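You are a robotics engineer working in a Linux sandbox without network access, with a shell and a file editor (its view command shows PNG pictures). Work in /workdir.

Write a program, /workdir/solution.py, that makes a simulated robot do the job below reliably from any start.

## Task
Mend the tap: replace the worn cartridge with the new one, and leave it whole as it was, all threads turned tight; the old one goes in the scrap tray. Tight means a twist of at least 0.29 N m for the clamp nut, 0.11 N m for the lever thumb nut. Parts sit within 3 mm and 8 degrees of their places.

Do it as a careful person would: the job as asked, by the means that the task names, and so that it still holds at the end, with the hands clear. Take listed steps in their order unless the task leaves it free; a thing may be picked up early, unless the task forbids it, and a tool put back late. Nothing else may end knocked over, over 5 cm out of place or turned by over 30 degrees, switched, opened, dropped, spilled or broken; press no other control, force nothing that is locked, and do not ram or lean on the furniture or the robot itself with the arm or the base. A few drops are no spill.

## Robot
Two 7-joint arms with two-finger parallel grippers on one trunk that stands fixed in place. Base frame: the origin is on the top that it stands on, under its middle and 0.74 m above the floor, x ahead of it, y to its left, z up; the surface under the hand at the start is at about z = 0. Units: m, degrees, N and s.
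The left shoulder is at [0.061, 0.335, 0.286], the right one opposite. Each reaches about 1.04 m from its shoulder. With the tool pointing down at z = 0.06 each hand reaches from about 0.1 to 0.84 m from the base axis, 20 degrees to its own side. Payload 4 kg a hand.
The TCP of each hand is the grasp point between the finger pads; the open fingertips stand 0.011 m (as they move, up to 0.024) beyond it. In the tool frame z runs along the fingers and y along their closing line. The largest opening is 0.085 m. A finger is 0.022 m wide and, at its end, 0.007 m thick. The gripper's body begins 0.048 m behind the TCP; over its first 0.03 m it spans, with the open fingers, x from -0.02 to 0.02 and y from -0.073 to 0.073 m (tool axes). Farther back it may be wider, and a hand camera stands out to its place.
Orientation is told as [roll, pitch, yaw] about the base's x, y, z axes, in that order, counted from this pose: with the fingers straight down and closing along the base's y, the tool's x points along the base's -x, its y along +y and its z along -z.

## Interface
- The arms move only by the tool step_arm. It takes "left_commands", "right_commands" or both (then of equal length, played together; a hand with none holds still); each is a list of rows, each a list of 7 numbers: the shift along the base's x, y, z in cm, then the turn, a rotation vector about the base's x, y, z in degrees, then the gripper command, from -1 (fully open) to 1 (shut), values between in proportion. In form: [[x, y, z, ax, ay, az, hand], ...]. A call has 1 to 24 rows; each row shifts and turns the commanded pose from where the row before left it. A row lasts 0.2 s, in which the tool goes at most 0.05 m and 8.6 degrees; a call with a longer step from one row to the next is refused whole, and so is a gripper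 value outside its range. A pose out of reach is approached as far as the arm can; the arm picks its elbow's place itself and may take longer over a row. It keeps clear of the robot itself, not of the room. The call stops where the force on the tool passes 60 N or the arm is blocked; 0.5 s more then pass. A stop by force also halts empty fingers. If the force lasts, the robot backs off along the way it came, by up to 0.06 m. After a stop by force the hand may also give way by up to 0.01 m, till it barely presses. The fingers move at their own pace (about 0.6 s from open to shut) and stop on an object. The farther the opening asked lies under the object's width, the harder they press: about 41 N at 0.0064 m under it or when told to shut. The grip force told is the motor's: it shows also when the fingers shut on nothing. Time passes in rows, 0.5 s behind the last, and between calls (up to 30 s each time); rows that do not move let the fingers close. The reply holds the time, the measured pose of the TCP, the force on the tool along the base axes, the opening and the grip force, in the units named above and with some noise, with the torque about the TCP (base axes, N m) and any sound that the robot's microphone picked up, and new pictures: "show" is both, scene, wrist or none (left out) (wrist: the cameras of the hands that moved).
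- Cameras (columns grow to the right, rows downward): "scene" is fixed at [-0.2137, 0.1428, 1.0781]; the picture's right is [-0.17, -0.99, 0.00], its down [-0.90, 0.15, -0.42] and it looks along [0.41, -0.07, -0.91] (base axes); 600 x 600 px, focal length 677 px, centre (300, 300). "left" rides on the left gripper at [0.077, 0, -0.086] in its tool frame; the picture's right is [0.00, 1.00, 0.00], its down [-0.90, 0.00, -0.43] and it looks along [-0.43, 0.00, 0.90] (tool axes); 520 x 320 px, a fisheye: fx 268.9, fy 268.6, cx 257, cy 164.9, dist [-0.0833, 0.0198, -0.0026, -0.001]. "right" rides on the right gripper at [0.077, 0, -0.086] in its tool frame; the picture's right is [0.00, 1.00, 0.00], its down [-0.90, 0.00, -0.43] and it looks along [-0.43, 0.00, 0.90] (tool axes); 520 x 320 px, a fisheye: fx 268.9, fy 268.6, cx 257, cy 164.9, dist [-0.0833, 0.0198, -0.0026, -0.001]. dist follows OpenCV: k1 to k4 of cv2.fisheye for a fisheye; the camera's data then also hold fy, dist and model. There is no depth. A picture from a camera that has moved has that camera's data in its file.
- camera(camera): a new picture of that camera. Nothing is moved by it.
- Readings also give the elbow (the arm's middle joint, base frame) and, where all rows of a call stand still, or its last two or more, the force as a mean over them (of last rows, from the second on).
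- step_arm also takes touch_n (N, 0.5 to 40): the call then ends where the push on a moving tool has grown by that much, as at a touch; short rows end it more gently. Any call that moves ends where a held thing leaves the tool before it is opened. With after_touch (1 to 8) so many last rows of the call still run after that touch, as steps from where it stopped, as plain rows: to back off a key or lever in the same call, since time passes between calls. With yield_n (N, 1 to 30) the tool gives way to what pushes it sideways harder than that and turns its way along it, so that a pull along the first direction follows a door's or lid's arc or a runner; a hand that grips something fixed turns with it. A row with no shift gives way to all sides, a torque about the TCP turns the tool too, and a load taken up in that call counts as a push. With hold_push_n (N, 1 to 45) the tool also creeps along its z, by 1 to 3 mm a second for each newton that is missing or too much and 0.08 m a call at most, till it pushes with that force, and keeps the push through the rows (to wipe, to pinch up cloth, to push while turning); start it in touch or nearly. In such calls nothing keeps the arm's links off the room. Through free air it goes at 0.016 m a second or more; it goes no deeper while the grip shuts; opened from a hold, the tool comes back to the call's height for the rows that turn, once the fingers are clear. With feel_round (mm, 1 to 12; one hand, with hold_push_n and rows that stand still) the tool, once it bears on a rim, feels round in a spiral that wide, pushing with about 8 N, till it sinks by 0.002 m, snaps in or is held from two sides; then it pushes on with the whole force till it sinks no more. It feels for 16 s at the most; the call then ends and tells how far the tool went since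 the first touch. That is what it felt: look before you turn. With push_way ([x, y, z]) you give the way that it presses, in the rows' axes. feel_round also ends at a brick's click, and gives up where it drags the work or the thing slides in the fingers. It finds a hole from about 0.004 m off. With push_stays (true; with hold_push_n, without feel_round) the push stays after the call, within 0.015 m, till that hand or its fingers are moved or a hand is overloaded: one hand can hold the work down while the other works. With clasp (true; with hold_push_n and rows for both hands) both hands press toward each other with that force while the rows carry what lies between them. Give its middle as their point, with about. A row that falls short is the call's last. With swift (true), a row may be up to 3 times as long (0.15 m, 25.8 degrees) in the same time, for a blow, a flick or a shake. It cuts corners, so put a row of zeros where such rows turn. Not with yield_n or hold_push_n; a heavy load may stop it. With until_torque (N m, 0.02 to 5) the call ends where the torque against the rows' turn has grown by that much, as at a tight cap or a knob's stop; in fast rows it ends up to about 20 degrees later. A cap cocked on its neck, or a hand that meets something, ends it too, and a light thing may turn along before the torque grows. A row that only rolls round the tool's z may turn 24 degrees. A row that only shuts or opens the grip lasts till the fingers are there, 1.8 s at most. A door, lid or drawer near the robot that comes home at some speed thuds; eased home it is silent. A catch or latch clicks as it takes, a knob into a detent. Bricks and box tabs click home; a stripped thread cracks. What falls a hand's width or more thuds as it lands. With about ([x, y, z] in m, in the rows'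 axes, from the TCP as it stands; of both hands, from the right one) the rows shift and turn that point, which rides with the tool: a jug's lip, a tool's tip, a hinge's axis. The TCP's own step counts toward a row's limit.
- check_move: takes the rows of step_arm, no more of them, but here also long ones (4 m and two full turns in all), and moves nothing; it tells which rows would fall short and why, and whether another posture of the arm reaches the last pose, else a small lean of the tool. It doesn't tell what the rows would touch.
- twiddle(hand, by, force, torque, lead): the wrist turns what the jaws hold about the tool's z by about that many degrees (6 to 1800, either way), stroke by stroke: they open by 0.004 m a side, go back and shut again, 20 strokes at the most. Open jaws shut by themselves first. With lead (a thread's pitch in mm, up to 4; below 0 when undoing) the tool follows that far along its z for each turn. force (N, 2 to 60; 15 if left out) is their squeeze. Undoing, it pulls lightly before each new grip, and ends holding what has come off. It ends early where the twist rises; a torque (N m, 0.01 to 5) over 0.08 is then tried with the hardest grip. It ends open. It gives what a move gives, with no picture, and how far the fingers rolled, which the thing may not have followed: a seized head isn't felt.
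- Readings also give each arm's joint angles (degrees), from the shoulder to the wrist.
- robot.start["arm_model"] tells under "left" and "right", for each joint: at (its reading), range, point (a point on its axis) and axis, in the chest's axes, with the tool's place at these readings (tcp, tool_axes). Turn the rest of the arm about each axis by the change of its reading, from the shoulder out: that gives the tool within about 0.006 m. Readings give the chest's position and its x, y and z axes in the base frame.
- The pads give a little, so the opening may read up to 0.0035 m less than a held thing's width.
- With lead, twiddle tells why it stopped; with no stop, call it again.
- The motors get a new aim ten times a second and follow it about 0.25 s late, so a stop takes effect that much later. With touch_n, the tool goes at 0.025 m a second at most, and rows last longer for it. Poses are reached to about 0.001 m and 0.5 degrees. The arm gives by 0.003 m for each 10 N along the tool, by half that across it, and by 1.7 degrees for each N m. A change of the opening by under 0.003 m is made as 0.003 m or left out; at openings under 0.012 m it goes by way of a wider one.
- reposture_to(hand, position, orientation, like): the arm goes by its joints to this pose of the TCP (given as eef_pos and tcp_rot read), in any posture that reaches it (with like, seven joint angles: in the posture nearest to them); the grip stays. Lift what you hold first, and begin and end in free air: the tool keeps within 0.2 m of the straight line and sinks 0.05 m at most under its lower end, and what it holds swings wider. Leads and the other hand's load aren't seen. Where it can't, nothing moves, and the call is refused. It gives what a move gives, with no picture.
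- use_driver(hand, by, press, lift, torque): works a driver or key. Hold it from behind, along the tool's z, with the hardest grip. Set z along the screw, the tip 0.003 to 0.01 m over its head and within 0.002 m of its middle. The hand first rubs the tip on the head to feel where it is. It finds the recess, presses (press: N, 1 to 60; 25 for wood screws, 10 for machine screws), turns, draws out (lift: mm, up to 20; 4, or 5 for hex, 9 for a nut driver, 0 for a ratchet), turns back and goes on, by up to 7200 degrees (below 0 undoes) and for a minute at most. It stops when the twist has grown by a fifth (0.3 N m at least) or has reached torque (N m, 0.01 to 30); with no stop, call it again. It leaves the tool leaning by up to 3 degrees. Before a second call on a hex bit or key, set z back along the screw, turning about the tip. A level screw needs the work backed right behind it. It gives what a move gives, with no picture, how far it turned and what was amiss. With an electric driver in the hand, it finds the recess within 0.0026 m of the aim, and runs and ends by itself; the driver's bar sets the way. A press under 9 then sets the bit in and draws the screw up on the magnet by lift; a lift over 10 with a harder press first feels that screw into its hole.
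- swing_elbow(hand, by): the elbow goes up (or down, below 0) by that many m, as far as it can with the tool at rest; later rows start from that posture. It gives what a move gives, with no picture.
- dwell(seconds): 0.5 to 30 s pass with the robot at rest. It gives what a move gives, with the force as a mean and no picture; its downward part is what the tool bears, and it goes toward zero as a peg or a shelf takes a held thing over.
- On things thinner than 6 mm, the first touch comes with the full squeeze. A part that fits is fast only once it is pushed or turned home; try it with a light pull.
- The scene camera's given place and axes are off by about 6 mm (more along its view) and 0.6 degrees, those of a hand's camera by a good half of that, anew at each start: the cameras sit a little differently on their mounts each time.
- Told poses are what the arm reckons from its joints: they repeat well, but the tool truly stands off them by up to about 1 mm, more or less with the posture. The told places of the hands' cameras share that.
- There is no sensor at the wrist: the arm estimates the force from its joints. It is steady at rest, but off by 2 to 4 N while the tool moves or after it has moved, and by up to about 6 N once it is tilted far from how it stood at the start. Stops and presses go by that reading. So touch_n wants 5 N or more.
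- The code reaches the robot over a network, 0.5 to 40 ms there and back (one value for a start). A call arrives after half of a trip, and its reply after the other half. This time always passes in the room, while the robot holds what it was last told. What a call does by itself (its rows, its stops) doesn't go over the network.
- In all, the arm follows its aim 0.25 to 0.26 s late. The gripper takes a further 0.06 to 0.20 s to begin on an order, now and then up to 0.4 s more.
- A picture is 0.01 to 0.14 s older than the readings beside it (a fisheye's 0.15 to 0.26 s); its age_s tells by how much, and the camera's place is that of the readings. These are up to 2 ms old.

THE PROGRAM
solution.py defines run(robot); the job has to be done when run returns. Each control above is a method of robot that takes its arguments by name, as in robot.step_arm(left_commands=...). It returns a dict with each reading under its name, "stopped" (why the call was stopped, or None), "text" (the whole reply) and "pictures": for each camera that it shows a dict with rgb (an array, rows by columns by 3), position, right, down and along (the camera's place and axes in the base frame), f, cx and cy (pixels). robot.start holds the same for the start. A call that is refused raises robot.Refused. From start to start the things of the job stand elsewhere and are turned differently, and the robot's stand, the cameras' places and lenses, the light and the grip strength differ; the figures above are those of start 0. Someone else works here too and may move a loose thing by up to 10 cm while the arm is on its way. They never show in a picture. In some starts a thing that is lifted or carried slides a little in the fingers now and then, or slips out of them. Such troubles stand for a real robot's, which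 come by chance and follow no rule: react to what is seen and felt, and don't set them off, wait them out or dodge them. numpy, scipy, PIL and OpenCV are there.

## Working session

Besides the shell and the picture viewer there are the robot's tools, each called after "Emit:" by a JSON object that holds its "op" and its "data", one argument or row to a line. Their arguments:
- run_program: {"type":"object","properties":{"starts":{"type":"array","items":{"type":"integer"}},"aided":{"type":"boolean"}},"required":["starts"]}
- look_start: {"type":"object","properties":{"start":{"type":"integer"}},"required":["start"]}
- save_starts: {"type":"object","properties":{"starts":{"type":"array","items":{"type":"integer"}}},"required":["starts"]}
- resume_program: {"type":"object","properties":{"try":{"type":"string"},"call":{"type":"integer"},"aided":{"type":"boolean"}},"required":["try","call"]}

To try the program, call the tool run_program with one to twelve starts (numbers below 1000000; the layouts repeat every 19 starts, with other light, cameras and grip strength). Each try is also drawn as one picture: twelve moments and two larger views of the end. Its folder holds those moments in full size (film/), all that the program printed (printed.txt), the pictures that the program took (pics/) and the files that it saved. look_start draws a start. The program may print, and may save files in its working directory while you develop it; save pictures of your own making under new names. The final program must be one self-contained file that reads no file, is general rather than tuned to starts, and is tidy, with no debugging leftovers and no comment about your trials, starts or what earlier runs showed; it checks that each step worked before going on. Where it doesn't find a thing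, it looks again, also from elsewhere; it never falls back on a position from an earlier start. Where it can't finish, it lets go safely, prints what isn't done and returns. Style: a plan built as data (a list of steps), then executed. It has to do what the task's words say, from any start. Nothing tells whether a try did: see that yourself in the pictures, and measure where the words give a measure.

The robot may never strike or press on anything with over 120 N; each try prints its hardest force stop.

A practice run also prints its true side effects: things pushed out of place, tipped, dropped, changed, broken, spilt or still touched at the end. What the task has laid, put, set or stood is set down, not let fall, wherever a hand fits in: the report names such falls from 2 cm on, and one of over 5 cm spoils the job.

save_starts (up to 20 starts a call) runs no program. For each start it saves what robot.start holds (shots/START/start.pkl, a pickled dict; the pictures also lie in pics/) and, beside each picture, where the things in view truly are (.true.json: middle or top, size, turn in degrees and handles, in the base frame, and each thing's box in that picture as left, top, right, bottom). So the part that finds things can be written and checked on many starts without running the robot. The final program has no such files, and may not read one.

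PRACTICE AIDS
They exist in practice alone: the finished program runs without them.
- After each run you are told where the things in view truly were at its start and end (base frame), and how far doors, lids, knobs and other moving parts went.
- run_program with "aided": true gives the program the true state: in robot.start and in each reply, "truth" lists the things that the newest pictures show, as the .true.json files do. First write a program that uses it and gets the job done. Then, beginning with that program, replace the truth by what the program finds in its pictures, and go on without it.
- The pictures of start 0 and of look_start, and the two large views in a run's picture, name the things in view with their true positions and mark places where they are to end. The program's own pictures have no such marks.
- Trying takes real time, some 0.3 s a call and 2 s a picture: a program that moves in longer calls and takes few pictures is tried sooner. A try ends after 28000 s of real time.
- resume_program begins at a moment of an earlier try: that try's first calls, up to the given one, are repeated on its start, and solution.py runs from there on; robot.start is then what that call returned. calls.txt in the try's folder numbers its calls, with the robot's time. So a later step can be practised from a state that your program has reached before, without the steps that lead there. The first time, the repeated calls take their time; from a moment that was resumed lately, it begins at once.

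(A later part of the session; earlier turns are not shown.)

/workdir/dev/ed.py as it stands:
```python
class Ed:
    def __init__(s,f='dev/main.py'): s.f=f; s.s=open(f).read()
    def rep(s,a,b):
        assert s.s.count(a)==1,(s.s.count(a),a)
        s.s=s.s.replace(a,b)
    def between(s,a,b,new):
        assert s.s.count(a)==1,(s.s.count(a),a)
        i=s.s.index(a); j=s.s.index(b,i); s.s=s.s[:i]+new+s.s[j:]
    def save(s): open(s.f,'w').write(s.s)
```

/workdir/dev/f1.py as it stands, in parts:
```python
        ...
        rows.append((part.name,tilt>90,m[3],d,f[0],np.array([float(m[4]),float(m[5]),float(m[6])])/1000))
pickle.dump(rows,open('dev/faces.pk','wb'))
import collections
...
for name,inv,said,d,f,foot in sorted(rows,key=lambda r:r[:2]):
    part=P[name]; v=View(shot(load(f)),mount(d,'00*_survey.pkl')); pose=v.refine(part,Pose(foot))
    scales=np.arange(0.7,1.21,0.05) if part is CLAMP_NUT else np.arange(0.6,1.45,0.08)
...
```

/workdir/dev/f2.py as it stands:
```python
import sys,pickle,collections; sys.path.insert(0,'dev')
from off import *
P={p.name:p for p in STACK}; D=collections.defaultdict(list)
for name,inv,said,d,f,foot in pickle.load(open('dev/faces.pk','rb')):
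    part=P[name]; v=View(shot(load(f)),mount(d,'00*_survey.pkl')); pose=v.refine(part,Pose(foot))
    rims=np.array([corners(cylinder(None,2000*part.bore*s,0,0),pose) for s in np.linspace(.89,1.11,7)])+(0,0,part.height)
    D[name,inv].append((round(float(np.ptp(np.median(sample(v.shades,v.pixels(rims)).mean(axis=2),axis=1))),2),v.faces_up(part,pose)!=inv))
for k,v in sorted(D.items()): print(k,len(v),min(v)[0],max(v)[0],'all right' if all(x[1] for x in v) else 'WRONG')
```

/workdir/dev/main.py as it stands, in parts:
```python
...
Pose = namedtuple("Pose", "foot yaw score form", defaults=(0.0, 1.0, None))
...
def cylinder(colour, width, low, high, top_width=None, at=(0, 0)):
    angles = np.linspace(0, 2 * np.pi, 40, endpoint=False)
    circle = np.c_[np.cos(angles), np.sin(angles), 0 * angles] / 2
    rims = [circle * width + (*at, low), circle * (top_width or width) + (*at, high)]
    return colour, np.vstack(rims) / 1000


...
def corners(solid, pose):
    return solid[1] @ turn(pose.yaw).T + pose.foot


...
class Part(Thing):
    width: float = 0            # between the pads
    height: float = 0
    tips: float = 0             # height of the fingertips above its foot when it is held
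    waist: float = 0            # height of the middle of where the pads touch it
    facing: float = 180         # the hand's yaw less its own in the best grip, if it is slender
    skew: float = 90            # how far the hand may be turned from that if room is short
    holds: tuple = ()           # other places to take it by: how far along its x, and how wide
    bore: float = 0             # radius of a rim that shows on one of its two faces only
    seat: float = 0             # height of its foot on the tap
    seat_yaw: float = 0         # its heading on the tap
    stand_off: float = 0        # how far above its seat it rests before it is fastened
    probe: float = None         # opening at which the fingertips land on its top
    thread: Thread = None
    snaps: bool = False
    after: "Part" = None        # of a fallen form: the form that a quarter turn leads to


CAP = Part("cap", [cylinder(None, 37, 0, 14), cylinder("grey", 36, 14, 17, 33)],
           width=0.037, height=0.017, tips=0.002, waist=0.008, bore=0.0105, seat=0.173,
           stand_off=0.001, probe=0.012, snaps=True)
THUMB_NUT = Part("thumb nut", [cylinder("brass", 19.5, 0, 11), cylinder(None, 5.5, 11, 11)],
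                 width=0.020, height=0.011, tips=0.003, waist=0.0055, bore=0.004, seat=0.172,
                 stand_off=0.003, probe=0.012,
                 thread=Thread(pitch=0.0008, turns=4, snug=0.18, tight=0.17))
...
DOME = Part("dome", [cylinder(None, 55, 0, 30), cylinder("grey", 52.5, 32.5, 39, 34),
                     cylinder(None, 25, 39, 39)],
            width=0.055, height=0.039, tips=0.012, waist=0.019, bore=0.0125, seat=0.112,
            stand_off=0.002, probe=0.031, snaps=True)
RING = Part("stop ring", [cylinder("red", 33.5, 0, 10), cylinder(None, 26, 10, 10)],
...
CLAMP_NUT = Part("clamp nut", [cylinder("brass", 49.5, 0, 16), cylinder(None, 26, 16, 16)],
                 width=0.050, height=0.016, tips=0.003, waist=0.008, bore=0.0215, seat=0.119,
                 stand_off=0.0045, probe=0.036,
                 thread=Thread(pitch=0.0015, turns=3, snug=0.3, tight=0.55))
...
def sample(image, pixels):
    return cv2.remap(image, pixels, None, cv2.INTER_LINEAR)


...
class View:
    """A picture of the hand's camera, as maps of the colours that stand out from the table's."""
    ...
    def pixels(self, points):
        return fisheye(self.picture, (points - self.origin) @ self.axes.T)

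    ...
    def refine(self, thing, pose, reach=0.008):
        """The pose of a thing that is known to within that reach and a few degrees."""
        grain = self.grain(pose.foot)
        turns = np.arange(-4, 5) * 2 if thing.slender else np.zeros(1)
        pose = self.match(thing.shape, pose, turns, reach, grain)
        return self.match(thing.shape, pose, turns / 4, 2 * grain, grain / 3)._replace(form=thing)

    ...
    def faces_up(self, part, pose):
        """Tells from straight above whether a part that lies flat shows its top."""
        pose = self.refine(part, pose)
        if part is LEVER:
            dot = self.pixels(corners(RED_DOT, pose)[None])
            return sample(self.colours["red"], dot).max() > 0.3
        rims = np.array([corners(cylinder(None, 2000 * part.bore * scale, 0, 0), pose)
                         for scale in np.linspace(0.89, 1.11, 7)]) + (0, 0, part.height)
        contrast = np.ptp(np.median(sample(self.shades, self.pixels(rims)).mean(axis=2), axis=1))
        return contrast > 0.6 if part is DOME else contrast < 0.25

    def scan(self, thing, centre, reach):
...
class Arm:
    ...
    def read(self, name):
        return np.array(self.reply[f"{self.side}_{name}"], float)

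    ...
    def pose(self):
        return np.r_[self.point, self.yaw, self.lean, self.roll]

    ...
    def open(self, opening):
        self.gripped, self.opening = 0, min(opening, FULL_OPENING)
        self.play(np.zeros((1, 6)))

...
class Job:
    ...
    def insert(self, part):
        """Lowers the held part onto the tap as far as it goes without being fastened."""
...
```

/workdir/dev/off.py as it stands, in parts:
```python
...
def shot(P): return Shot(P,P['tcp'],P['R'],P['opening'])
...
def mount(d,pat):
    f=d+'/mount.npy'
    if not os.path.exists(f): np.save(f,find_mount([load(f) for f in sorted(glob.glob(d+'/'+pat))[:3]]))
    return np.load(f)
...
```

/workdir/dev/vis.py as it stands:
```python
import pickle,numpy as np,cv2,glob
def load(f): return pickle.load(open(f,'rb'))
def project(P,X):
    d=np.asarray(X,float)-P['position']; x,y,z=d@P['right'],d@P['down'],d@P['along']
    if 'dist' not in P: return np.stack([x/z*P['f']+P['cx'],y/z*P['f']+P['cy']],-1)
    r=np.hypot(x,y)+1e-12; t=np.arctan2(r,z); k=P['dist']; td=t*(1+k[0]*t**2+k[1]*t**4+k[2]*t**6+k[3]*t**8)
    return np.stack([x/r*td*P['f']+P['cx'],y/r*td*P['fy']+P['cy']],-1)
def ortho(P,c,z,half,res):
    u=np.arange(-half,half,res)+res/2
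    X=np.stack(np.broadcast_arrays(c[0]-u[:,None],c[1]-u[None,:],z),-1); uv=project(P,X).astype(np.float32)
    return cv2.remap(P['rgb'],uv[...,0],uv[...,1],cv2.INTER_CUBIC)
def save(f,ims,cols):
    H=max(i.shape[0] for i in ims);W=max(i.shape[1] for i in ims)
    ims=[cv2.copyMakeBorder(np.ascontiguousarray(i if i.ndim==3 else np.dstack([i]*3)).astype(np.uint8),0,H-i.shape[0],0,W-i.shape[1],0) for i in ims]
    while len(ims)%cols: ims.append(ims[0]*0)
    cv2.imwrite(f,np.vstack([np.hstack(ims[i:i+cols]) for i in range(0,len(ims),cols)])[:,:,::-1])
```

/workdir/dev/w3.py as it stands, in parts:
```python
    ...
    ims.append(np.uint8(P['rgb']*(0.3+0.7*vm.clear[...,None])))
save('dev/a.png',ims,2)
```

```bash
cd /workdir && cat > dev/e47.py <<'E'
import sys; sys.path.insert(0,'dev')
from ed import Ed
e=Ed()
e.rep('''    bore: float = 0             # radius of a rim that shows on one of its two faces only
''','''    bore: float = 0             # radius of a rim that shows on one of its two faces only
    contrast: float = 0         # the least step in shade across that rim
''')
e.rep('''waist=0.008, bore=0.0105, seat=0.173,
           stand_off=0.001,''','''waist=0.008, bore=0.0105, contrast=0.35,
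           seat=0.173, stand_off=0.001,''')
e.rep('''waist=0.0055, bore=0.004, seat=0.172,
                 stand_off=0.003,''','''waist=0.0055, bore=0.004, contrast=0.12,
                 seat=0.172, stand_off=0.003,''')
e.rep('''waist=0.019, bore=0.0125, seat=0.112,
            stand_off=0.002,''','''waist=0.019, bore=0.0125, contrast=0.6,
            seat=0.112, stand_off=0.002,''')
e.rep('''waist=0.008, bore=0.0215, seat=0.119,
                 stand_off=0.0045,''','''waist=0.008, bore=0.021, contrast=0.3,
                 seat=0.119, stand_off=0.0045,''')
e.rep('''        contrast = np.ptp(np.median(sample(self.shades, self.pixels(rims)).mean(axis=2), axis=1))
        return contrast > 0.6 if part is DOME else contrast < 0.25
''','''        step = np.ptp(np.median(sample(self.shades, self.pixels(rims)).mean(axis=2), axis=1))
        return step > part.contrast if part is DOME else step < part.contrast
''')
e.save()
E
python dev/e47.py && python dev/f2.py; awk 'length>100{print FNR": "length}' dev/main.py; grep -n -i "start [0-9]\|trial\|debug\|TODO\|pickle\|open(\"" dev/main.py; python - <<'E'
import ast,re
s=open('/workdir/dev/main.py').read(); t=ast.parse(s)
names=[n.name for n in ast.walk(t) if isinstance(n,(ast.FunctionDef,ast.ClassDef))]+[x.id for n in t.body if isinstance(n,ast.Assign) for g in n.targets for x in ast.walk(g) if isinstance(x,ast.Name)]+[a.name for n in t.body if isinstance(n,ast.ImportFrom) for a in n.names]
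print('unused:',[n for n in names if len(re.findall(r'\b'+n+r'\b',s))<2])
E
cp dev/main.py dev/main_v10.py; cp dev/main.py solution.py
```

```text
('cap', False) 10 0.02 0.13 all right
('cap', True) 2 0.74 0.75 all right
('clamp nut', False) 21 0.01 0.12 all right
('clamp nut', True) 14 0.68 1.02 all right
('dome', False) 18 1.16 1.9 all right
('dome', True) 5 0.09 0.25 all right
('thumb nut', False) 27 0.01 0.07 all right
('thumb nut', True) 7 0.08 0.49 WRONG
444:        for trial in poses:
446:            for (colour, _), outline in zip(shape, self.outlines(shape, trial, middle[2])):
453:                best = Pose(feet[where], trial.yaw, scores.max())
unused: ['run']
```

```bash
cd /workdir && cat > dev/f3.py <<'E'
import sys,pickle; sys.path.insert(0,'dev')
from off import *
rows=[r for r in pickle.load(open('dev/faces.pk','rb')) if r[0]=='thumb nut']
rows=[r for r in rows if r[1]]+[r for r in rows if not r[1]][::-1][:14]; ims=[]
for name,inv,said,d,f,foot in rows:
    P=load(f); v=View(shot(P),mount(d,'00*_survey.pkl')); pose=v.refine(THUMB_NUT,Pose(foot)); top=pose.foot+(0,0,0.011)
    c=v.pixels(top[None])[0]; im=cv2.resize(cv2.getRectSubPix(P['rgb'],(48,48),(float(c[0]),float(c[1]))),None,fx=4,fy=4,interpolation=cv2.INTER_CUBIC).copy()
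    cv2.putText(im,f"{d[-3:]}:{f.split('/')[-1][:3]} {'INV' if inv else 'up'}",(3,14),0,0.5,(255,255,0),1); ims.append(im)
    rims=np.array([corners(cylinder(None,2*r,0,0),pose) for r in np.arange(1,7.1,0.5)])+(0,0,0.011)
    pr=sample(v.shades,v.pixels(rims)).mean(axis=2); m=np.median(pr,axis=1)
    print(d[-3:],f.split('/')[-1][:3],'INV' if inv else 'up ',np.round((v.origin-top)*1000),' '.join('%5.2f'%x for x in m-m[-2]),'| sd %.2f %.2f'%(pr[5].std(),pr[6].std()))
save('dev/a.png',ims,7)
E
python dev/f3.py
```

```text
100 114 INV [  2.   5. 156.] -1.50 -1.53 -1.48 -1.26 -0.96 -0.54 -0.17 -0.01  0.01  0.00 -0.00  0.00 -0.00 | sd 0.14 0.07
106 116 INV [  0.   5. 163.] -1.62 -1.62 -1.54 -1.35 -0.98 -0.51 -0.16 -0.01  0.02  0.01  0.00  0.00 -0.00 | sd 0.14 0.07
127 116 INV [ -2.   4. 161.] -1.70 -1.73 -1.62 -1.38 -0.98 -0.55 -0.14  0.01  0.04  0.03  0.01  0.00 -0.00 | sd 0.20 0.12
127 711 INV [  3.   3. 161.] -1.74 -1.84 -1.76 -1.47 -1.06 -0.54 -0.13  0.01  0.00 -0.00 -0.00  0.00 -0.00 | sd 0.18 0.08
133 118 INV [ -2.   6. 165.] -1.37 -1.14 -0.80 -0.48 -0.25 -0.10 -0.04  0.01  0.01  0.01  0.00  0.00 -0.00 | sd 0.27 0.17
133 515 INV [  1.   4. 155.] -1.48 -1.43 -1.17 -0.85 -0.55 -0.30 -0.11 -0.03  0.00  0.01  0.02  0.00 -0.01 | sd 0.08 0.04
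133 550 INV [  0.   5. 156.] -1.62 -1.52 -1.25 -0.94 -0.61 -0.30 -0.11 -0.03 -0.03 -0.02 -0.01  0.00 -0.01 | sd 0.12 0.08
142 693 up  [  2.   5. 161.] -1.64 -1.62 -1.28 -0.70 -0.20  0.04  0.05  0.03  0.01  0.00 -0.00  0.00  0.00 | sd 0.05 0.05
140 913 up  [  4.  -4. 161.] -1.52 -1.41 -1.06 -0.60 -0.18  0.01  0.05  0.03  0.02  0.02  0.01  0.00 -0.01 | sd 0.22 0.22
139 668 up  [ -1.   5. 161.] -1.78 -1.67 -1.23 -0.60 -0.15  0.01  0.03  0.01  0.00  0.00  0.00  0.00 -0.00 | sd 0.05 0.05
133 662 up  [  6.  -2. 156.] -1.01 -0.92 -0.66 -0.38 -0.16 -0.04 -0.01 -0.00 -0.00 -0.01 -0.01  0.00 -0.00 | sd 0.03 0.03
127 789 up  [  3.   1. 162.] -1.64 -1.68 -1.39 -0.73 -0.13  0.03  0.05  0.02  0.01 -0.00 -0.01  0.00  0.01 | sd 0.05 0.06
119 787 up  [ -0.   5. 157.] -1.72 -1.69 -1.41 -0.79 -0.14  0.04  0.04  0.01  0.01  0.00 -0.01  0.00  0.01 | sd 0.06 0.06
116 116 up  [  2.   4. 156.] -1.56 -1.27 -0.82 -0.45 -0.18 -0.04  0.00  0.01  0.01  0.00  0.00  0.00 -0.00 | sd 0.02 0.04
114 758 up  [  7.  -2. 158.] -0.96 -0.92 -0.75 -0.43 -0.16 -0.02  0.01 -0.00 -0.01 -0.02 -0.01  0.00  0.00 | sd 0.03 0.02
113 125 up  [  4.  -1. 151.] -1.18 -1.14 -0.90 -0.45 -0.09  0.02  0.01 -0.01 -0.01 -0.01 -0.01  0.00  0.01 | sd 0.06 0.03
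110 630 up  [  3.   5. 159.] -1.61 -1.38 -0.95 -0.48 -0.15 -0.02  0.01  0.00  0.00  0.00  0.00  0.00 -0.01 | sd 0.04 0.06
110 117 up  [  3.   3. 159.] -0.87 -0.81 -0.63 -0.34 -0.10  0.01  0.02  0.01  0.00  0.00  0.00  0.00  0.01 | sd 0.04 0.03
105 813 up  [ -1.   6. 157.] -1.52 -1.46 -1.04 -0.51 -0.16 -0.00  0.01  0.01  0.01  0.01  0.00  0.00 -0.00 | sd 0.04 0.05
105 739 up  [ -5.  -1. 159.] -1.52 -1.44 -1.05 -0.49 -0.17 -0.03  0.02  0.02  0.01  0.00  0.01  0.00 -0.01 | sd 0.04 0.05
105 725 up  [  4.   7. 166.] -1.56 -1.34 -0.89 -0.44 -0.17 -0.07  0.01  0.01  0.01 -0.00 -0.00  0.00  0.00 | sd 0.05 0.06
```

View /workdir/dev/a.png

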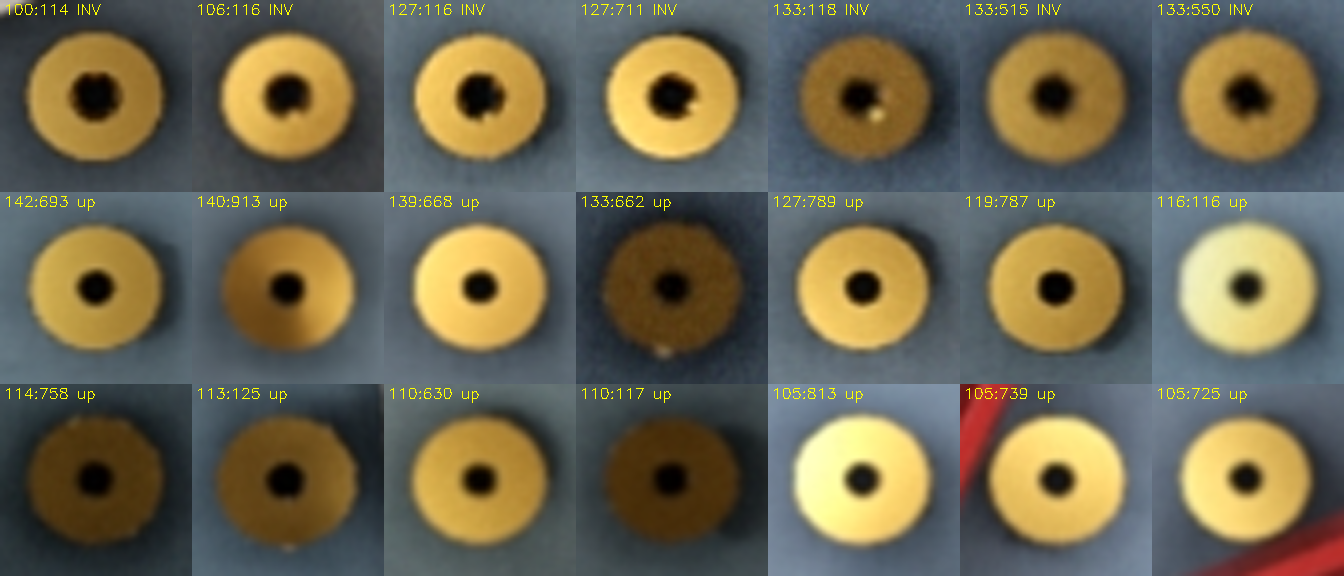

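```bash
cd /workdir && sed -i 's/for trial in poses:/for tried in poses:/; s/self.outlines(shape, trial, middle/self.outlines(shape, tried, middle/; s/Pose(feet\[where\], trial.yaw/Pose(feet[where], tried.yaw/' dev/main.py && grep -c "trial" dev/main.py; cp dev/main.py solution.py && cp dev/main.py dev/main_v10.py && python -c "import solution; print(len(solution.PLAN),'steps')" && wc -l solution.py
```

```text
0
19 steps
1431 solution.py
```

Emit:
{"op": "run_program", "data": {
  "starts": [400,401,402,403,404,405,406,407,408,409,410,411],
  "aided": false
}}

```text
start 400: the program ran to its end; ended at 975 s after 564 calls; force stops 0; side effects: none; picture: runs/042_start400/film.png
truly, at the start (base frame, m): new cartridge middle [0.126, 0.127, 0.044], turned -168.0 degrees; tap lever middle [0.245, 0.18, 0.163], turned -90.0 degrees; tap dome middle [0.275, 0.18, 0.131], turned -90.0 degrees; lever cap middle [0.275, 0.18, 0.181], turned -90.0 degrees; scrap tray top [0.173, -0.164, 0.004], turned -74.0 degrees; leaflet middle [0.521, 0.163, 0.133], turned -86.0 degrees
truly, at the end (base frame, m): new cartridge middle [0.275, 0.18, 0.139], turned 89.0 degrees; tap lever middle [0.246, 0.181, 0.163], turned -91.0 degrees; tap dome middle [0.275, 0.18, 0.131], turned -91.0 degrees; lever cap middle [0.275, 0.18, 0.181], turned -90.0 degrees; worn cartridge middle [0.175, -0.173, 0.048], turned -98.0 degrees; scrap tray top [0.173, -0.164, 0.004], turned -74.0 degrees; leaflet middle [0.521, 0.163, 0.133], turned -86.0 degrees
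The tap is mended and the worn cartridge is in the scrap tray.

start 401: the program ran to its end; ended at 943 s after 535 calls; force stops 0; side effects: none; picture: runs/042_start401/film.png
truly, at the start (base frame, m): new cartridge middle [0.213, 0.089, 0.044], turned -91.0 degrees; tap lever middle [0.245, 0.28, 0.163], turned -90.0 degrees; tap dome middle [0.275, 0.28, 0.131], turned -90.0 degrees; lever cap middle [0.275, 0.28, 0.181], turned -90.0 degrees; scrap tray top [0.238, -0.077, 0.004], turned -117.0 degrees; leaflet middle [0.508, 0.402, 0.133], turned -92.0 degrees; scrap tray middle [0.238, -0.077, 0.018], turned -117.0 degrees
truly, at the end (base frame, m): new cartridge middle [0.275, 0.281, 0.139], turned -91.0 degrees; tap lever middle [0.245, 0.28, 0.163], turned -90.0 degrees; tap dome middle [0.275, 0.28, 0.131], turned -89.0 degrees; lever cap middle [0.275, 0.28, 0.181], turned -89.0 degrees; worn cartridge middle [0.241, -0.075, 0.048], turned -96.0 degrees; scrap tray top [0.238, -0.077, 0.004], turned -117.0 degrees; scrap tray middle [0.238, -0.077, 0.018], turned -117.0 degrees
The tap is mended and the worn cartridge is in the scrap tray.

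start 402: the program ran to its end; ended at 966 s after 568 calls; force stops 0; side effects: none; picture: runs/042_start402/film.png
truly, at the start (base frame, m): new cartridge middle [0.33, -0.011, 0.044], turned 83.0 degrees; tap lever middle [0.295, 0.13, 0.163], turned -90.0 degrees; tap dome middle [0.325, 0.13, 0.131], turned -90.0 degrees; lever cap middle [0.325, 0.13, 0.181], turned -90.0 degrees; scrap tray top [0.173, -0.03, 0.004], turned -143.0 degrees; leaflet middle [0.57, 0.172, 0.133], turned -77.0 degrees
truly, at the end (base frame, m): new cartridge middle [0.325, 0.13, 0.139], turned 88.0 degrees; tap lever middle [0.295, 0.131, 0.163], turned -91.0 degrees; tap dome middle [0.325, 0.13, 0.131], turned -104.0 degrees; lever cap middle [0.325, 0.13, 0.181], turned -91.0 degrees; worn cartridge middle [0.177, -0.025, 0.048], turned -86.0 degrees; scrap tray top [0.173, -0.03, 0.004], turned -143.0 degrees; scrap tray middle [0.173, -0.03, 0.018], turned -143.0 degrees; leaflet middle [0.57, 0.172, 0.133], turned -77.0 degrees
The tap is mended and the worn cartridge is in the scrap tray.

start 403: the program ran to its end; ended at 1087 s after 718 calls; force stops 0; side effects: none; picture: runs/042_start403/film.png
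truly, at the start (base frame, m): new cartridge middle [0.125, 0.233, 0.044], turned 169.0 degrees; tap lever middle [0.195, 0.13, 0.163], turned -90.0 degrees; tap dome middle [0.225, 0.13, 0.131], turned -90.0 degrees; lever cap middle [0.225, 0.13, 0.181], turned -90.0 degrees; scrap tray top [0.158, -0.054, 0.004], turned -69.0 degrees; leaflet middle [0.517, 0.119, 0.133], turned -90.0 degrees; scrap tray middle [0.158, -0.054, 0.018], turned -69.0 degrees; masking tape middle [0.53, 0.73, 0.013], turned -90.0 degrees
truly, at the end (base frame, m): new cartridge middle [0.225, 0.13, 0.139], turned 91.0 degrees; tap lever middle [0.195, 0.13, 0.163], turned -90.0 degrees; tap dome middle [0.225, 0.13, 0.131], turned -85.0 degrees; lever cap middle [0.225, 0.13, 0.181], turned -90.0 degrees; worn cartridge middle [0.16, -0.053, 0.048], turned -81.0 degrees; scrap tray top [0.158, -0.054, 0.004], turned -69.0 degrees; leaflet middle [0.517, 0.119, 0.133], turned -90.0 degrees; scrap tray middle [0.158, -0.054, 0.018], turned -69.0 degrees
The tap is mended and the worn cartridge is in the scrap tray.

start 404: the program ran to its end; ended at 1242 s after 726 calls; force stops 0; side effects: none; picture: runs/042_start404/film.png
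truly, at the start (base frame, m): new cartridge middle [0.219, 0.17, 0.044], turned 166.0 degrees; tap lever middle [0.295, 0.23, 0.163], turned -90.0 degrees; tap dome middle [0.325, 0.23, 0.131], turned -90.0 degrees; lever cap middle [0.325, 0.23, 0.181], turned -90.0 degrees; scrap tray top [0.331, -0.015, 0.004], turned 78.0 degrees; scrap tray middle [0.331, -0.015, 0.018], turned 78.0 degrees; leaflet middle [0.561, 0.286, 0.133], turned -80.0 degrees
truly, at the end (base frame, m): new cartridge middle [0.326, 0.23, 0.139], turned 90.0 degrees; tap lever middle [0.295, 0.23, 0.163], turned -89.0 degrees; tap dome middle [0.325, 0.23, 0.131], turned -91.0 degrees; lever cap middle [0.325, 0.23, 0.181], turned -90.0 degrees; worn cartridge middle [0.329, -0.016, 0.048], turned -101.0 degrees; scrap tray top [0.331, -0.015, 0.004], turned 78.0 degrees; scrap tray middle [0.331, -0.015, 0.018], turned 78.0 degrees
The tap is mended and the worn cartridge is in the scrap tray.

start 405: the program ran to its end; ended at 1318 s after 418 calls; force stops 0; side effects: wr cartridge old was dropped, not set down; picture: runs/042_start405/film.png
truly, at the start (base frame, m): new cartridge middle [0.109, 0.124, 0.044], turned -61.0 degrees; tap lever middle [0.195, 0.23, 0.163], turned -90.0 degrees; tap dome middle [0.225, 0.23, 0.131], turned -90.0 degrees; lever cap middle [0.225, 0.23, 0.181], turned -90.0 degrees; scrap tray top [0.308, -0.084, 0.004], turned -125.0 degrees; leaflet middle [0.48, 0.265, 0.133], turned -86.0 degrees; scrap tray middle [0.308, -0.084, 0.018], turned -125.0 degrees
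truly, at the end (base frame, m): new cartridge middle [0.109, 0.124, 0.044], turned -61.0 degrees; heat stop ring middle [0.45, -0.16, 0.005], turned -135.0 degrees; tap lever middle [0.15, -0.021, 0.009], turned 0.0 degrees; clamp nut middle [0.539, -0.16, 0.008], turned -44.0 degrees; tap dome middle [0.491, -0.07, 0.019], turned -139.0 degrees; lever thumb nut middle [0.3, 0.09, 0.006], turned -31.0 degrees; lever cap middle [0.21, 0.07, 0.009], turned -90.0 degrees; worn cartridge middle [0.147, 0.336, 0.018], turned 167.0 degrees; scrap tray top [0.308, -0.084, 0.004], turned -125.0 degrees; scrap tray middle [0.308, -0.084, 0.018], turned -125.0 degrees
Stopped: the worn cartridge is out of reach.
Not done: put the worn cartridge in the scrap tray; fit the new cartridge; fit the clamp nut; fit the stop ring; fit the dome; fit the lever; straighten the lever; fit the thumb nut; fit the cap; take the hand away.

start 406: the program ran to its end; ended at 973 s after 589 calls; force stops 0; side effects: none; picture: runs/042_start406/film.png
truly, at the start (base frame, m): new cartridge middle [0.281, 0.367, 0.044], turned -147.0 degrees; tap lever middle [0.245, 0.23, 0.163], turned -90.0 degrees; tap dome middle [0.275, 0.23, 0.131], turned -90.0 degrees; lever cap middle [0.275, 0.23, 0.181], turned -90.0 degrees; scrap tray top [0.267, -0.066, 0.004], turned -9.0 degrees; leaflet middle [0.56, 0.298, 0.133], turned -90.0 degrees; scrap tray middle [0.267, -0.066, 0.018], turned -9.0 degrees
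truly, at the end (base frame, m): new cartridge middle [0.275, 0.23, 0.139], turned -91.0 degrees; tap lever middle [0.245, 0.23, 0.163], turned -90.0 degrees; tap dome middle [0.275, 0.23, 0.131], turned -92.0 degrees; lever cap middle [0.275, 0.23, 0.181], turned -91.0 degrees; worn cartridge middle [0.265, -0.065, 0.048], turned -98.0 degrees; scrap tray top [0.267, -0.066, 0.004], turned -9.0 degrees; scrap tray middle [0.267, -0.066, 0.018], turned -9.0 degrees
The tap is mended and the worn cartridge is in the scrap tray.

start 407: the program ran to its end; ended at 1174 s after 670 calls; force stops 0; side effects: none; picture: runs/042_start407/film.png
truly, at the start (base frame, m): new cartridge middle [0.345, -0.052, 0.044], turned 24.0 degrees; tap lever middle [0.295, 0.08, 0.163], turned -90.0 degrees; tap dome middle [0.325, 0.08, 0.131], turned -90.0 degrees; lever cap middle [0.325, 0.08, 0.181], turned -90.0 degrees; scrap tray top [0.335, -0.269, 0.004], turned -70.0 degrees; leaflet middle [0.592, 0.194, 0.133], turned -91.0 degrees
truly, at the end (base frame, m): new cartridge middle [0.325, 0.081, 0.139], turned 91.0 degrees; tap lever middle [0.295, 0.08, 0.163], turned -90.0 degrees; tap dome middle [0.325, 0.08, 0.131], turned -91.0 degrees; lever cap middle [0.325, 0.08, 0.181], turned -90.0 degrees; worn cartridge middle [0.335, -0.268, 0.048], turned -77.0 degrees; scrap tray top [0.335, -0.269, 0.004], turned -70.0 degrees
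The tap is mended and the worn cartridge is in the scrap tray.

start 408: the program ran to its end; ended at 957 s after 550 calls; force stops 0; side effects: none; picture: runs/042_start408/film.png
truly, at the start (base frame, m): new cartridge middle [0.141, 0.085, 0.044], turned 65.0 degrees; tap lever middle [0.145, 0.23, 0.163], turned -90.0 degrees; tap dome middle [0.175, 0.23, 0.131], turned -90.0 degrees; lever cap middle [0.175, 0.23, 0.181], turned -90.0 degrees; scrap tray top [0.195, -0.069, 0.004], turned 141.0 degrees; leaflet middle [0.432, 0.245, 0.133], turned -86.0 degrees; scrap tray middle [0.195, -0.069, 0.018], turned 141.0 degrees
truly, at the end (base frame, m): new cartridge middle [0.175, 0.231, 0.139], turned 92.0 degrees; tap lever middle [0.145, 0.23, 0.163], turned -89.0 degrees; tap dome middle [0.175, 0.23, 0.131], turned -90.0 degrees; lever cap middle [0.175, 0.23, 0.181], turned -90.0 degrees; worn cartridge middle [0.198, -0.069, 0.048], turned -89.0 degrees; scrap tray top [0.195, -0.069, 0.004], turned 141.0 degrees; leaflet middle [0.432, 0.245, 0.133], turned -86.0 degrees; scrap tray middle [0.195, -0.069, 0.018], turned 141.0 degrees
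The tap is mended and the worn cartridge is in the scrap tray.

start 409: the program ran to its end; ended at 1174 s after 695 calls; force stops 0; side effects: none; picture: runs/042_start409/film.png
truly, at the start (base frame, m): new cartridge middle [0.194, 0.137, 0.044], turned -50.0 degrees; tap lever middle [0.295, 0.23, 0.163], turned -90.0 degrees; tap dome middle [0.325, 0.23, 0.131], turned -90.0 degrees; lever cap middle [0.325, 0.23, 0.181], turned -90.0 degrees; scrap tray top [0.196, -0.109, 0.004], turned -120.0 degrees; leaflet middle [0.605, 0.162, 0.133], turned -92.0 degrees
truly, at the end (base frame, m): new cartridge middle [0.325, 0.23, 0.139], turned -90.0 degrees; tap lever middle [0.295, 0.23, 0.163], turned -89.0 degrees; tap dome middle [0.325, 0.23, 0.131], turned -89.0 degrees; lever cap middle [0.325, 0.23, 0.181], turned -83.0 degrees; worn cartridge middle [0.195, -0.108, 0.048], turned -92.0 degrees; scrap tray top [0.196, -0.109, 0.004], turned -120.0 degrees; scrap tray middle [0.196, -0.109, 0.018], turned -120.0 degrees
The tap is mended and the worn cartridge is in the scrap tray.

start 410: the program ran to its end; ended at 932 s after 552 calls; force stops 0; side effects: none; picture: runs/042_start410/film.png
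truly, at the start (base frame, m): new cartridge middle [0.374, -0.004, 0.044], turned 131.0 degrees; tap lever middle [0.295, 0.13, 0.163], turned -90.0 degrees; tap dome middle [0.325, 0.13, 0.131], turned -90.0 degrees; lever cap middle [0.325, 0.13, 0.181], turned -90.0 degrees; scrap tray top [0.205, -0.092, 0.004], turned 46.0 degrees; leaflet middle [0.587, 0.241, 0.133], turned -95.0 degrees; scrap tray middle [0.205, -0.092, 0.018], turned 46.0 degrees
truly, at the end (base frame, m): new cartridge middle [0.325, 0.13, 0.139], turned 90.0 degrees; tap lever middle [0.295, 0.13, 0.163], turned -90.0 degrees; tap dome middle [0.325, 0.13, 0.131], turned -90.0 degrees; lever cap middle [0.325, 0.13, 0.181], turned -89.0 degrees; worn cartridge middle [0.203, -0.087, 0.048], turned -96.0 degrees; scrap tray top [0.205, -0.092, 0.004], turned 46.0 degrees; scrap tray middle [0.205, -0.092, 0.018], turned 46.0 degrees
The tap is mended and the worn cartridge is in the scrap tray.

start 411: the program ran to its end; ended at 1158 s after 691 calls; force stops 0; side effects: none; picture: runs/042_start411/film.png
truly, at the start (base frame, m): new cartridge middle [0.28, 0.034, 0.044], turned 16.0 degrees; tap lever middle [0.245, 0.18, 0.163], turned -90.0 degrees; tap dome middle [0.275, 0.18, 0.131], turned -90.0 degrees; lever cap middle [0.275, 0.18, 0.181], turned -90.0 degrees; scrap tray top [0.282, -0.142, 0.004], turned -87.0 degrees; leaflet middle [0.524, 0.102, 0.133], turned -93.0 degrees; scrap tray middle [0.282, -0.142, 0.018], turned -87.0 degrees
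truly, at the end (base frame, m): new cartridge middle [0.275, 0.181, 0.139], turned 91.0 degrees; tap lever middle [0.245, 0.18, 0.163], turned -89.0 degrees; tap dome middle [0.275, 0.18, 0.131], turned -90.0 degrees; lever cap middle [0.275, 0.18, 0.181], turned -94.0 degrees; worn cartridge middle [0.283, -0.143, 0.048], turned -79.0 degrees; scrap tray top [0.282, -0.142, 0.004], turned -87.0 degrees; leaflet middle [0.524, 0.102, 0.133], turned -93.0 degrees; scrap tray middle [0.282, -0.142, 0.018], turned -87.0 degrees
The tap is mended and the worn cartridge is in the scrap tray.
```

```bash
cd /workdir && cmp solution.py dev/main.py && cmp solution.py runs/042_start405/solution.py && echo same; for s in 400 401 402 403 404 405 406 407 408 409 410 411; do echo $s calls $(wc -l < runs/042_start$s/calls.txt) pics $(ls runs/042_start$s/pics/*_right.png | wc -l) twiddles $(grep -c twiddle runs/042_start$s/calls.txt) dwell $(grep dwell runs/042_start$s/calls.txt | cut -d' ' -f1,2 | tr '\n' ';'); done; cat runs/042_start405/pics/004_right.json | tr -d '\n ' | cut -c1-500
```

```text
same
400 calls 564 pics 41 twiddles 2 dwell 390 696.3;414 729.3;
401 calls 535 pics 37 twiddles 2 dwell
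402 calls 568 pics 38 twiddles 2 dwell 410 724.2;
403 calls 718 pics 45 twiddles 2 dwell 211 392.8;
404 calls 726 pics 57 twiddles 2 dwell 119 240.9;397 748.0;
405 calls 418 pics 109 twiddles 0 dwell 218 403.8;
406 calls 589 pics 42 twiddles 2 dwell 424 724.2;
407 calls 670 pics 52 twiddles 2 dwell 405 718.7;429 751.2;
408 calls 550 pics 37 twiddles 2 dwell 397 718.2;
409 calls 695 pics 53 twiddles 2 dwell 213 382.8;321 568.1;541 921.3;684 1161.8;
410 calls 552 pics 37 twiddles 2 dwell 389 680.4;
411 calls 691 pics 52 twiddles 2 dwell 442 763.0;466 797.1;
{"position":[0.329,0.0777,0.5067],"right":[1.0,-0.0027,0.004],"down":[-0.0042,-0.9033,0.4291],"along":[0.0025,-0.4291,-0.9033],"f":268.9,"cx":257.0,"cy":164.9,"fy":268.6,"dist":[-0.0833,0.0198,-0.0026,-0.001],"model":"fisheye","age_s":0.217}
```

View /workdir/runs/042_start405/film.png

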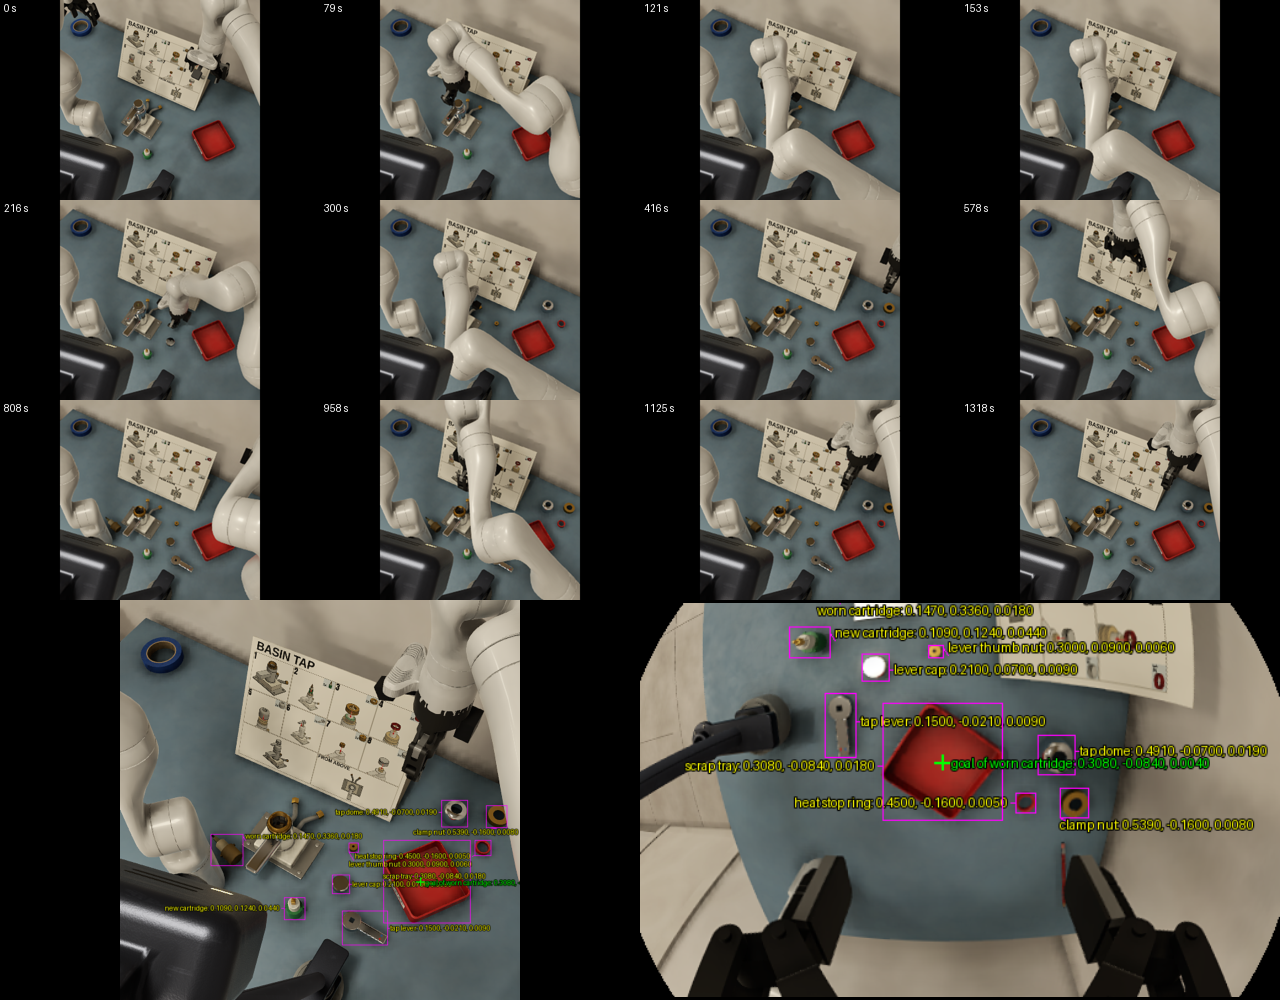

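View /workdir/runs/042_start404/film.png

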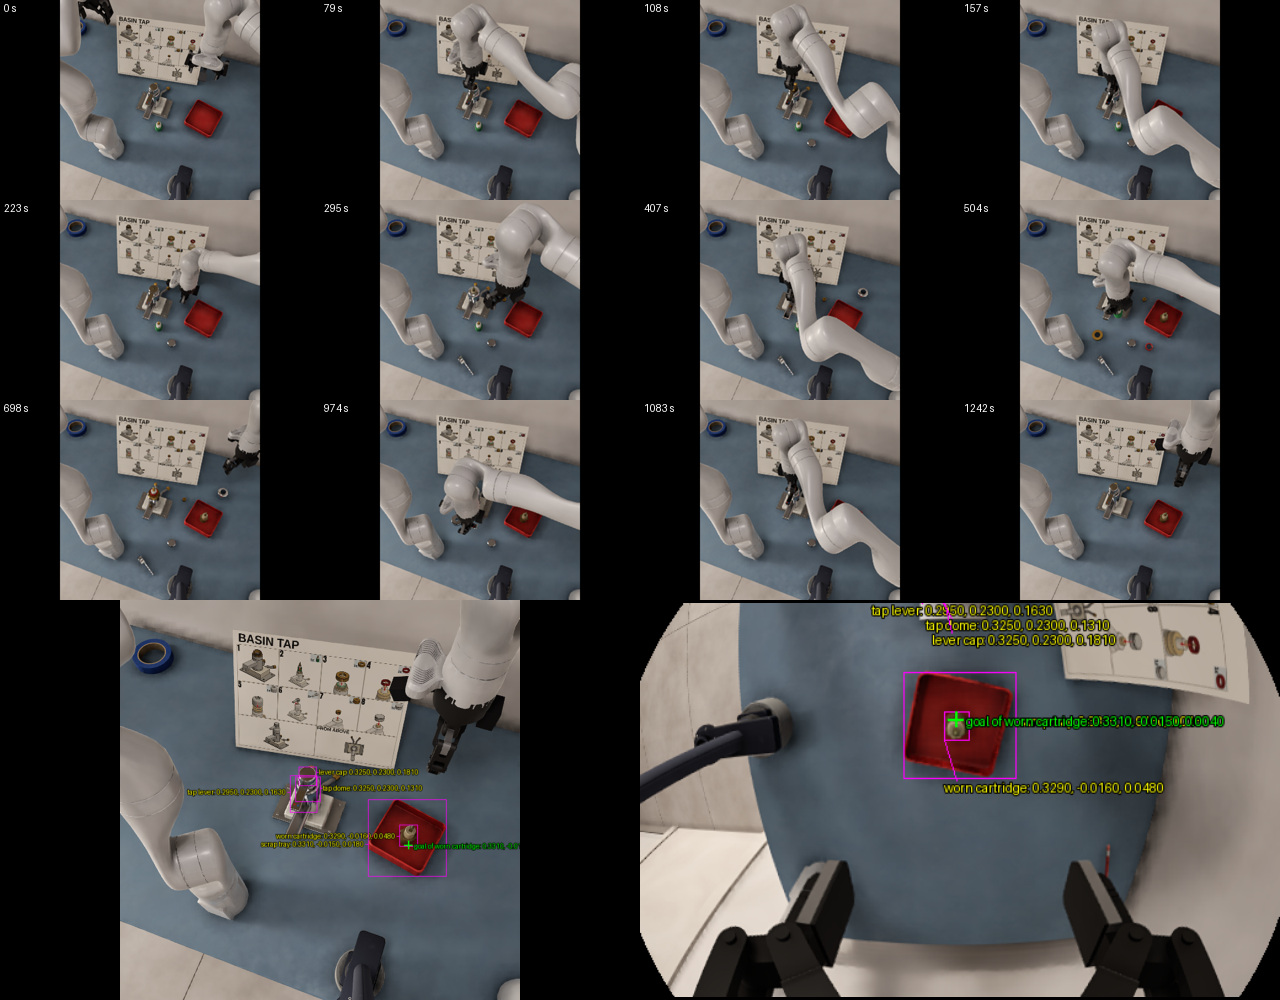

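```bash
cd /workdir && cmp solution.py dev/main.py && echo same && python3 -m py_compile solution.py && echo compiles && ls runs | tail -3 && ls runs/042* | head -40 && for d in $(ls -d runs/042*/* 2>/dev/null); do if [ -f $d/calls.txt ]; then echo "== $d"; grep -n -i "left the tool\|leaves the tool\|thud\|force" $d/calls.txt | cut -c1-170 | head -12; echo "-- printed:"; tail -3 $d/printed.txt; fi; done
```

```text
same
compiles
042_start409
042_start410
042_start411
runs/042_start400:
calls.txt
film
film.png
pics
printed.txt
solution.py

runs/042_start401:
calls.txt
film
film.png
pics
printed.txt
solution.py

runs/042_start402:
calls.txt
film
film.png
pics
printed.txt
solution.py

runs/042_start403:
calls.txt
film
film.png
pics
printed.txt
solution.py

runs/042_start404:
calls.txt
film
film.png
pics
printed.txt
solution.py
```

```bash
cd /workdir && grep -n -i "open(\|np.load\|pickle\|imwrite\|imread\|truth\|debug\|trial\|TODO" solution.py | head; grep -n "^PLAN" -A32 solution.py
```

```text
683:    def open(self, opening):
689:        self.open(0)
692:            self.open(width + 0.02)
1006:        self.arm.open(max(self.form(part).width, self.arm.gripped) + 0.015)
1114:        arm.open(0)
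1125:                arm.open(arm.gripped + 0.015)
1150:        self.arm.open(part.width + 0.012)
1239:                return arm.open(part.width + 0.02)
1247:        arm.open(part.probe)
1381:            self.arm.open(part.width + 0.015)
1403:PLAN = [
1404-    Step("move the left arm aside", Job.clear_left_arm),
1405-    Step("find the tap, the tray and the new cartridge", Job.survey),
1406-    Step("take off the cap", Job.take_off, (CAP,)),
1407-    Step("centre on the stem", Job.centre_on_stem),
1408-    *(Step(f"take off the {part.name}", Job.take_off, (part,)) for part in STACK[-2::-1]),
1409-    Step("put the worn cartridge in the scrap tray", Job.scrap, (WORN,)),
1410-    *(Step(f"fit the {part.name}", Job.fit, (part,))
1411-      for part in (NEW, CLAMP_NUT, RING, DOME, LEVER)),
1412-    Step("straighten the lever", Job.straighten, (LEVER,)),
1413-    *(Step(f"fit the {part.name}", Job.fit, (part,)) for part in (THUMB_NUT, CAP)),
1414-    Step("take the hand away", Job.withdraw),
1415-]
1416-
1417-
1418-def run(robot):
1419-    job = Job(robot)
1420-    for index, step in enumerate(PLAN):
1421-        try:
1422-            job.carry_out(step)
1423-        except (Setback, robot.Refused) as reason:
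1424-            print(f"Stopped: {reason}.")
1425-            print("Not done: " + "; ".join(left.title for left in PLAN[index:]) + ".")
1426-            try:
1427-                job.let_go()
1428-            except (Setback, robot.Refused) as hindrance:
1429-                print(f"The hand could not be cleared: {hindrance}.")
1430-            return
1431-    print("The tap is mended and the worn cartridge is in the scrap tray.")
```

```bash
cd /workdir && for d in runs/042_start*; do echo "== $d $(cmp -s $d/solution.py solution.py && echo samefile)"; grep -n -i "left the tool\|leaves the tool\|thud" $d/calls.txt | cut -c1-200 | head -12; echo "-- $(tail -2 $d/printed.txt | cut -c1-160)"; done
```

```text
== runs/042_start400 samefile
-- The tap is mended and the worn cartridge is in the scrap tray.
== runs/042_start401 samefile
-- The tap is mended and the worn cartridge is in the scrap tray.
== runs/042_start402 samefile
-- The tap is mended and the worn cartridge is in the scrap tray.
== runs/042_start403 samefile
-- The tap is mended and the worn cartridge is in the scrap tray.
== runs/042_start404 samefile
-- The tap is mended and the worn cartridge is in the scrap tray.
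== runs/042_start405 samefile
-- Stopped: the worn cartridge is out of reach.
Not done: put the worn cartridge in the scrap tray; fit the new cartridge; fit the clamp nut; fit the stop ring; fit the dome; fit the lever; straighten the lev
== runs/042_start406 samefile
-- The tap is mended and the worn cartridge is in the scrap tray.
== runs/042_start407 samefile
-- The tap is mended and the worn cartridge is in the scrap tray.
== runs/042_start408 samefile
-- The tap is mended and the worn cartridge is in the scrap tray.
== runs/042_start409 samefile
-- The tap is mended and the worn cartridge is in the scrap tray.
== runs/042_start410 samefile
-- The tap is mended and the worn cartridge is in the scrap tray.
== runs/042_start411 samefile
-- The tap is mended and the worn cartridge is in the scrap tray.
```

```bash
cd /workdir && head -5 runs/042_start404/calls.txt | cut -c1-220; echo; for d in runs/042_start*; do echo "== $d"; grep -i "stop\|left\b.*tool\|held\|slip\|leav" $d/calls.txt | grep -vi "touch\b" | grep -i "tool\|held\|slip\|leav" | cut -c1-190 | head -10; done
```

```text
1 2.1 s step_arm
2 5.0 s step_arm
3 6.1 s step_arm
4 9.2 s step_arm
5 11.0 s step_arm

== runs/042_start400
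== runs/042_start401
== runs/042_start402
== runs/042_start403
== runs/042_start404
== runs/042_start405
== runs/042_start406
== runs/042_start407
== runs/042_start408
== runs/042_start409
== runs/042_start410
== runs/042_start411
```

```bash
cd /workdir && cat runs/042_start*/calls.txt | sed -E 's/^[0-9]+ [0-9.]+ s //' | sort | uniq -c | sort -rn | head -20; for d in runs/042_start*; do echo "== $d: $(grep -vE '^[0-9]+ [0-9.]+ s [a-z_]+$' $d/calls.txt | sed -E 's/^[0-9]+ //' | grep -vi touch | cut -c1-60 | tr '\n' ';' | cut -c1-500)"; done
```

```text
   6709 step_arm
    468 check_move
     59 swing_elbow
     22 twiddle
     18 dwell
== runs/042_start400: 
== runs/042_start401: 
== runs/042_start402: 
== runs/042_start403: 
== runs/042_start404: 
== runs/042_start405: 
== runs/042_start406: 
== runs/042_start407: 
== runs/042_start408: 
== runs/042_start409: 
== runs/042_start410: 
== runs/042_start411: 
```

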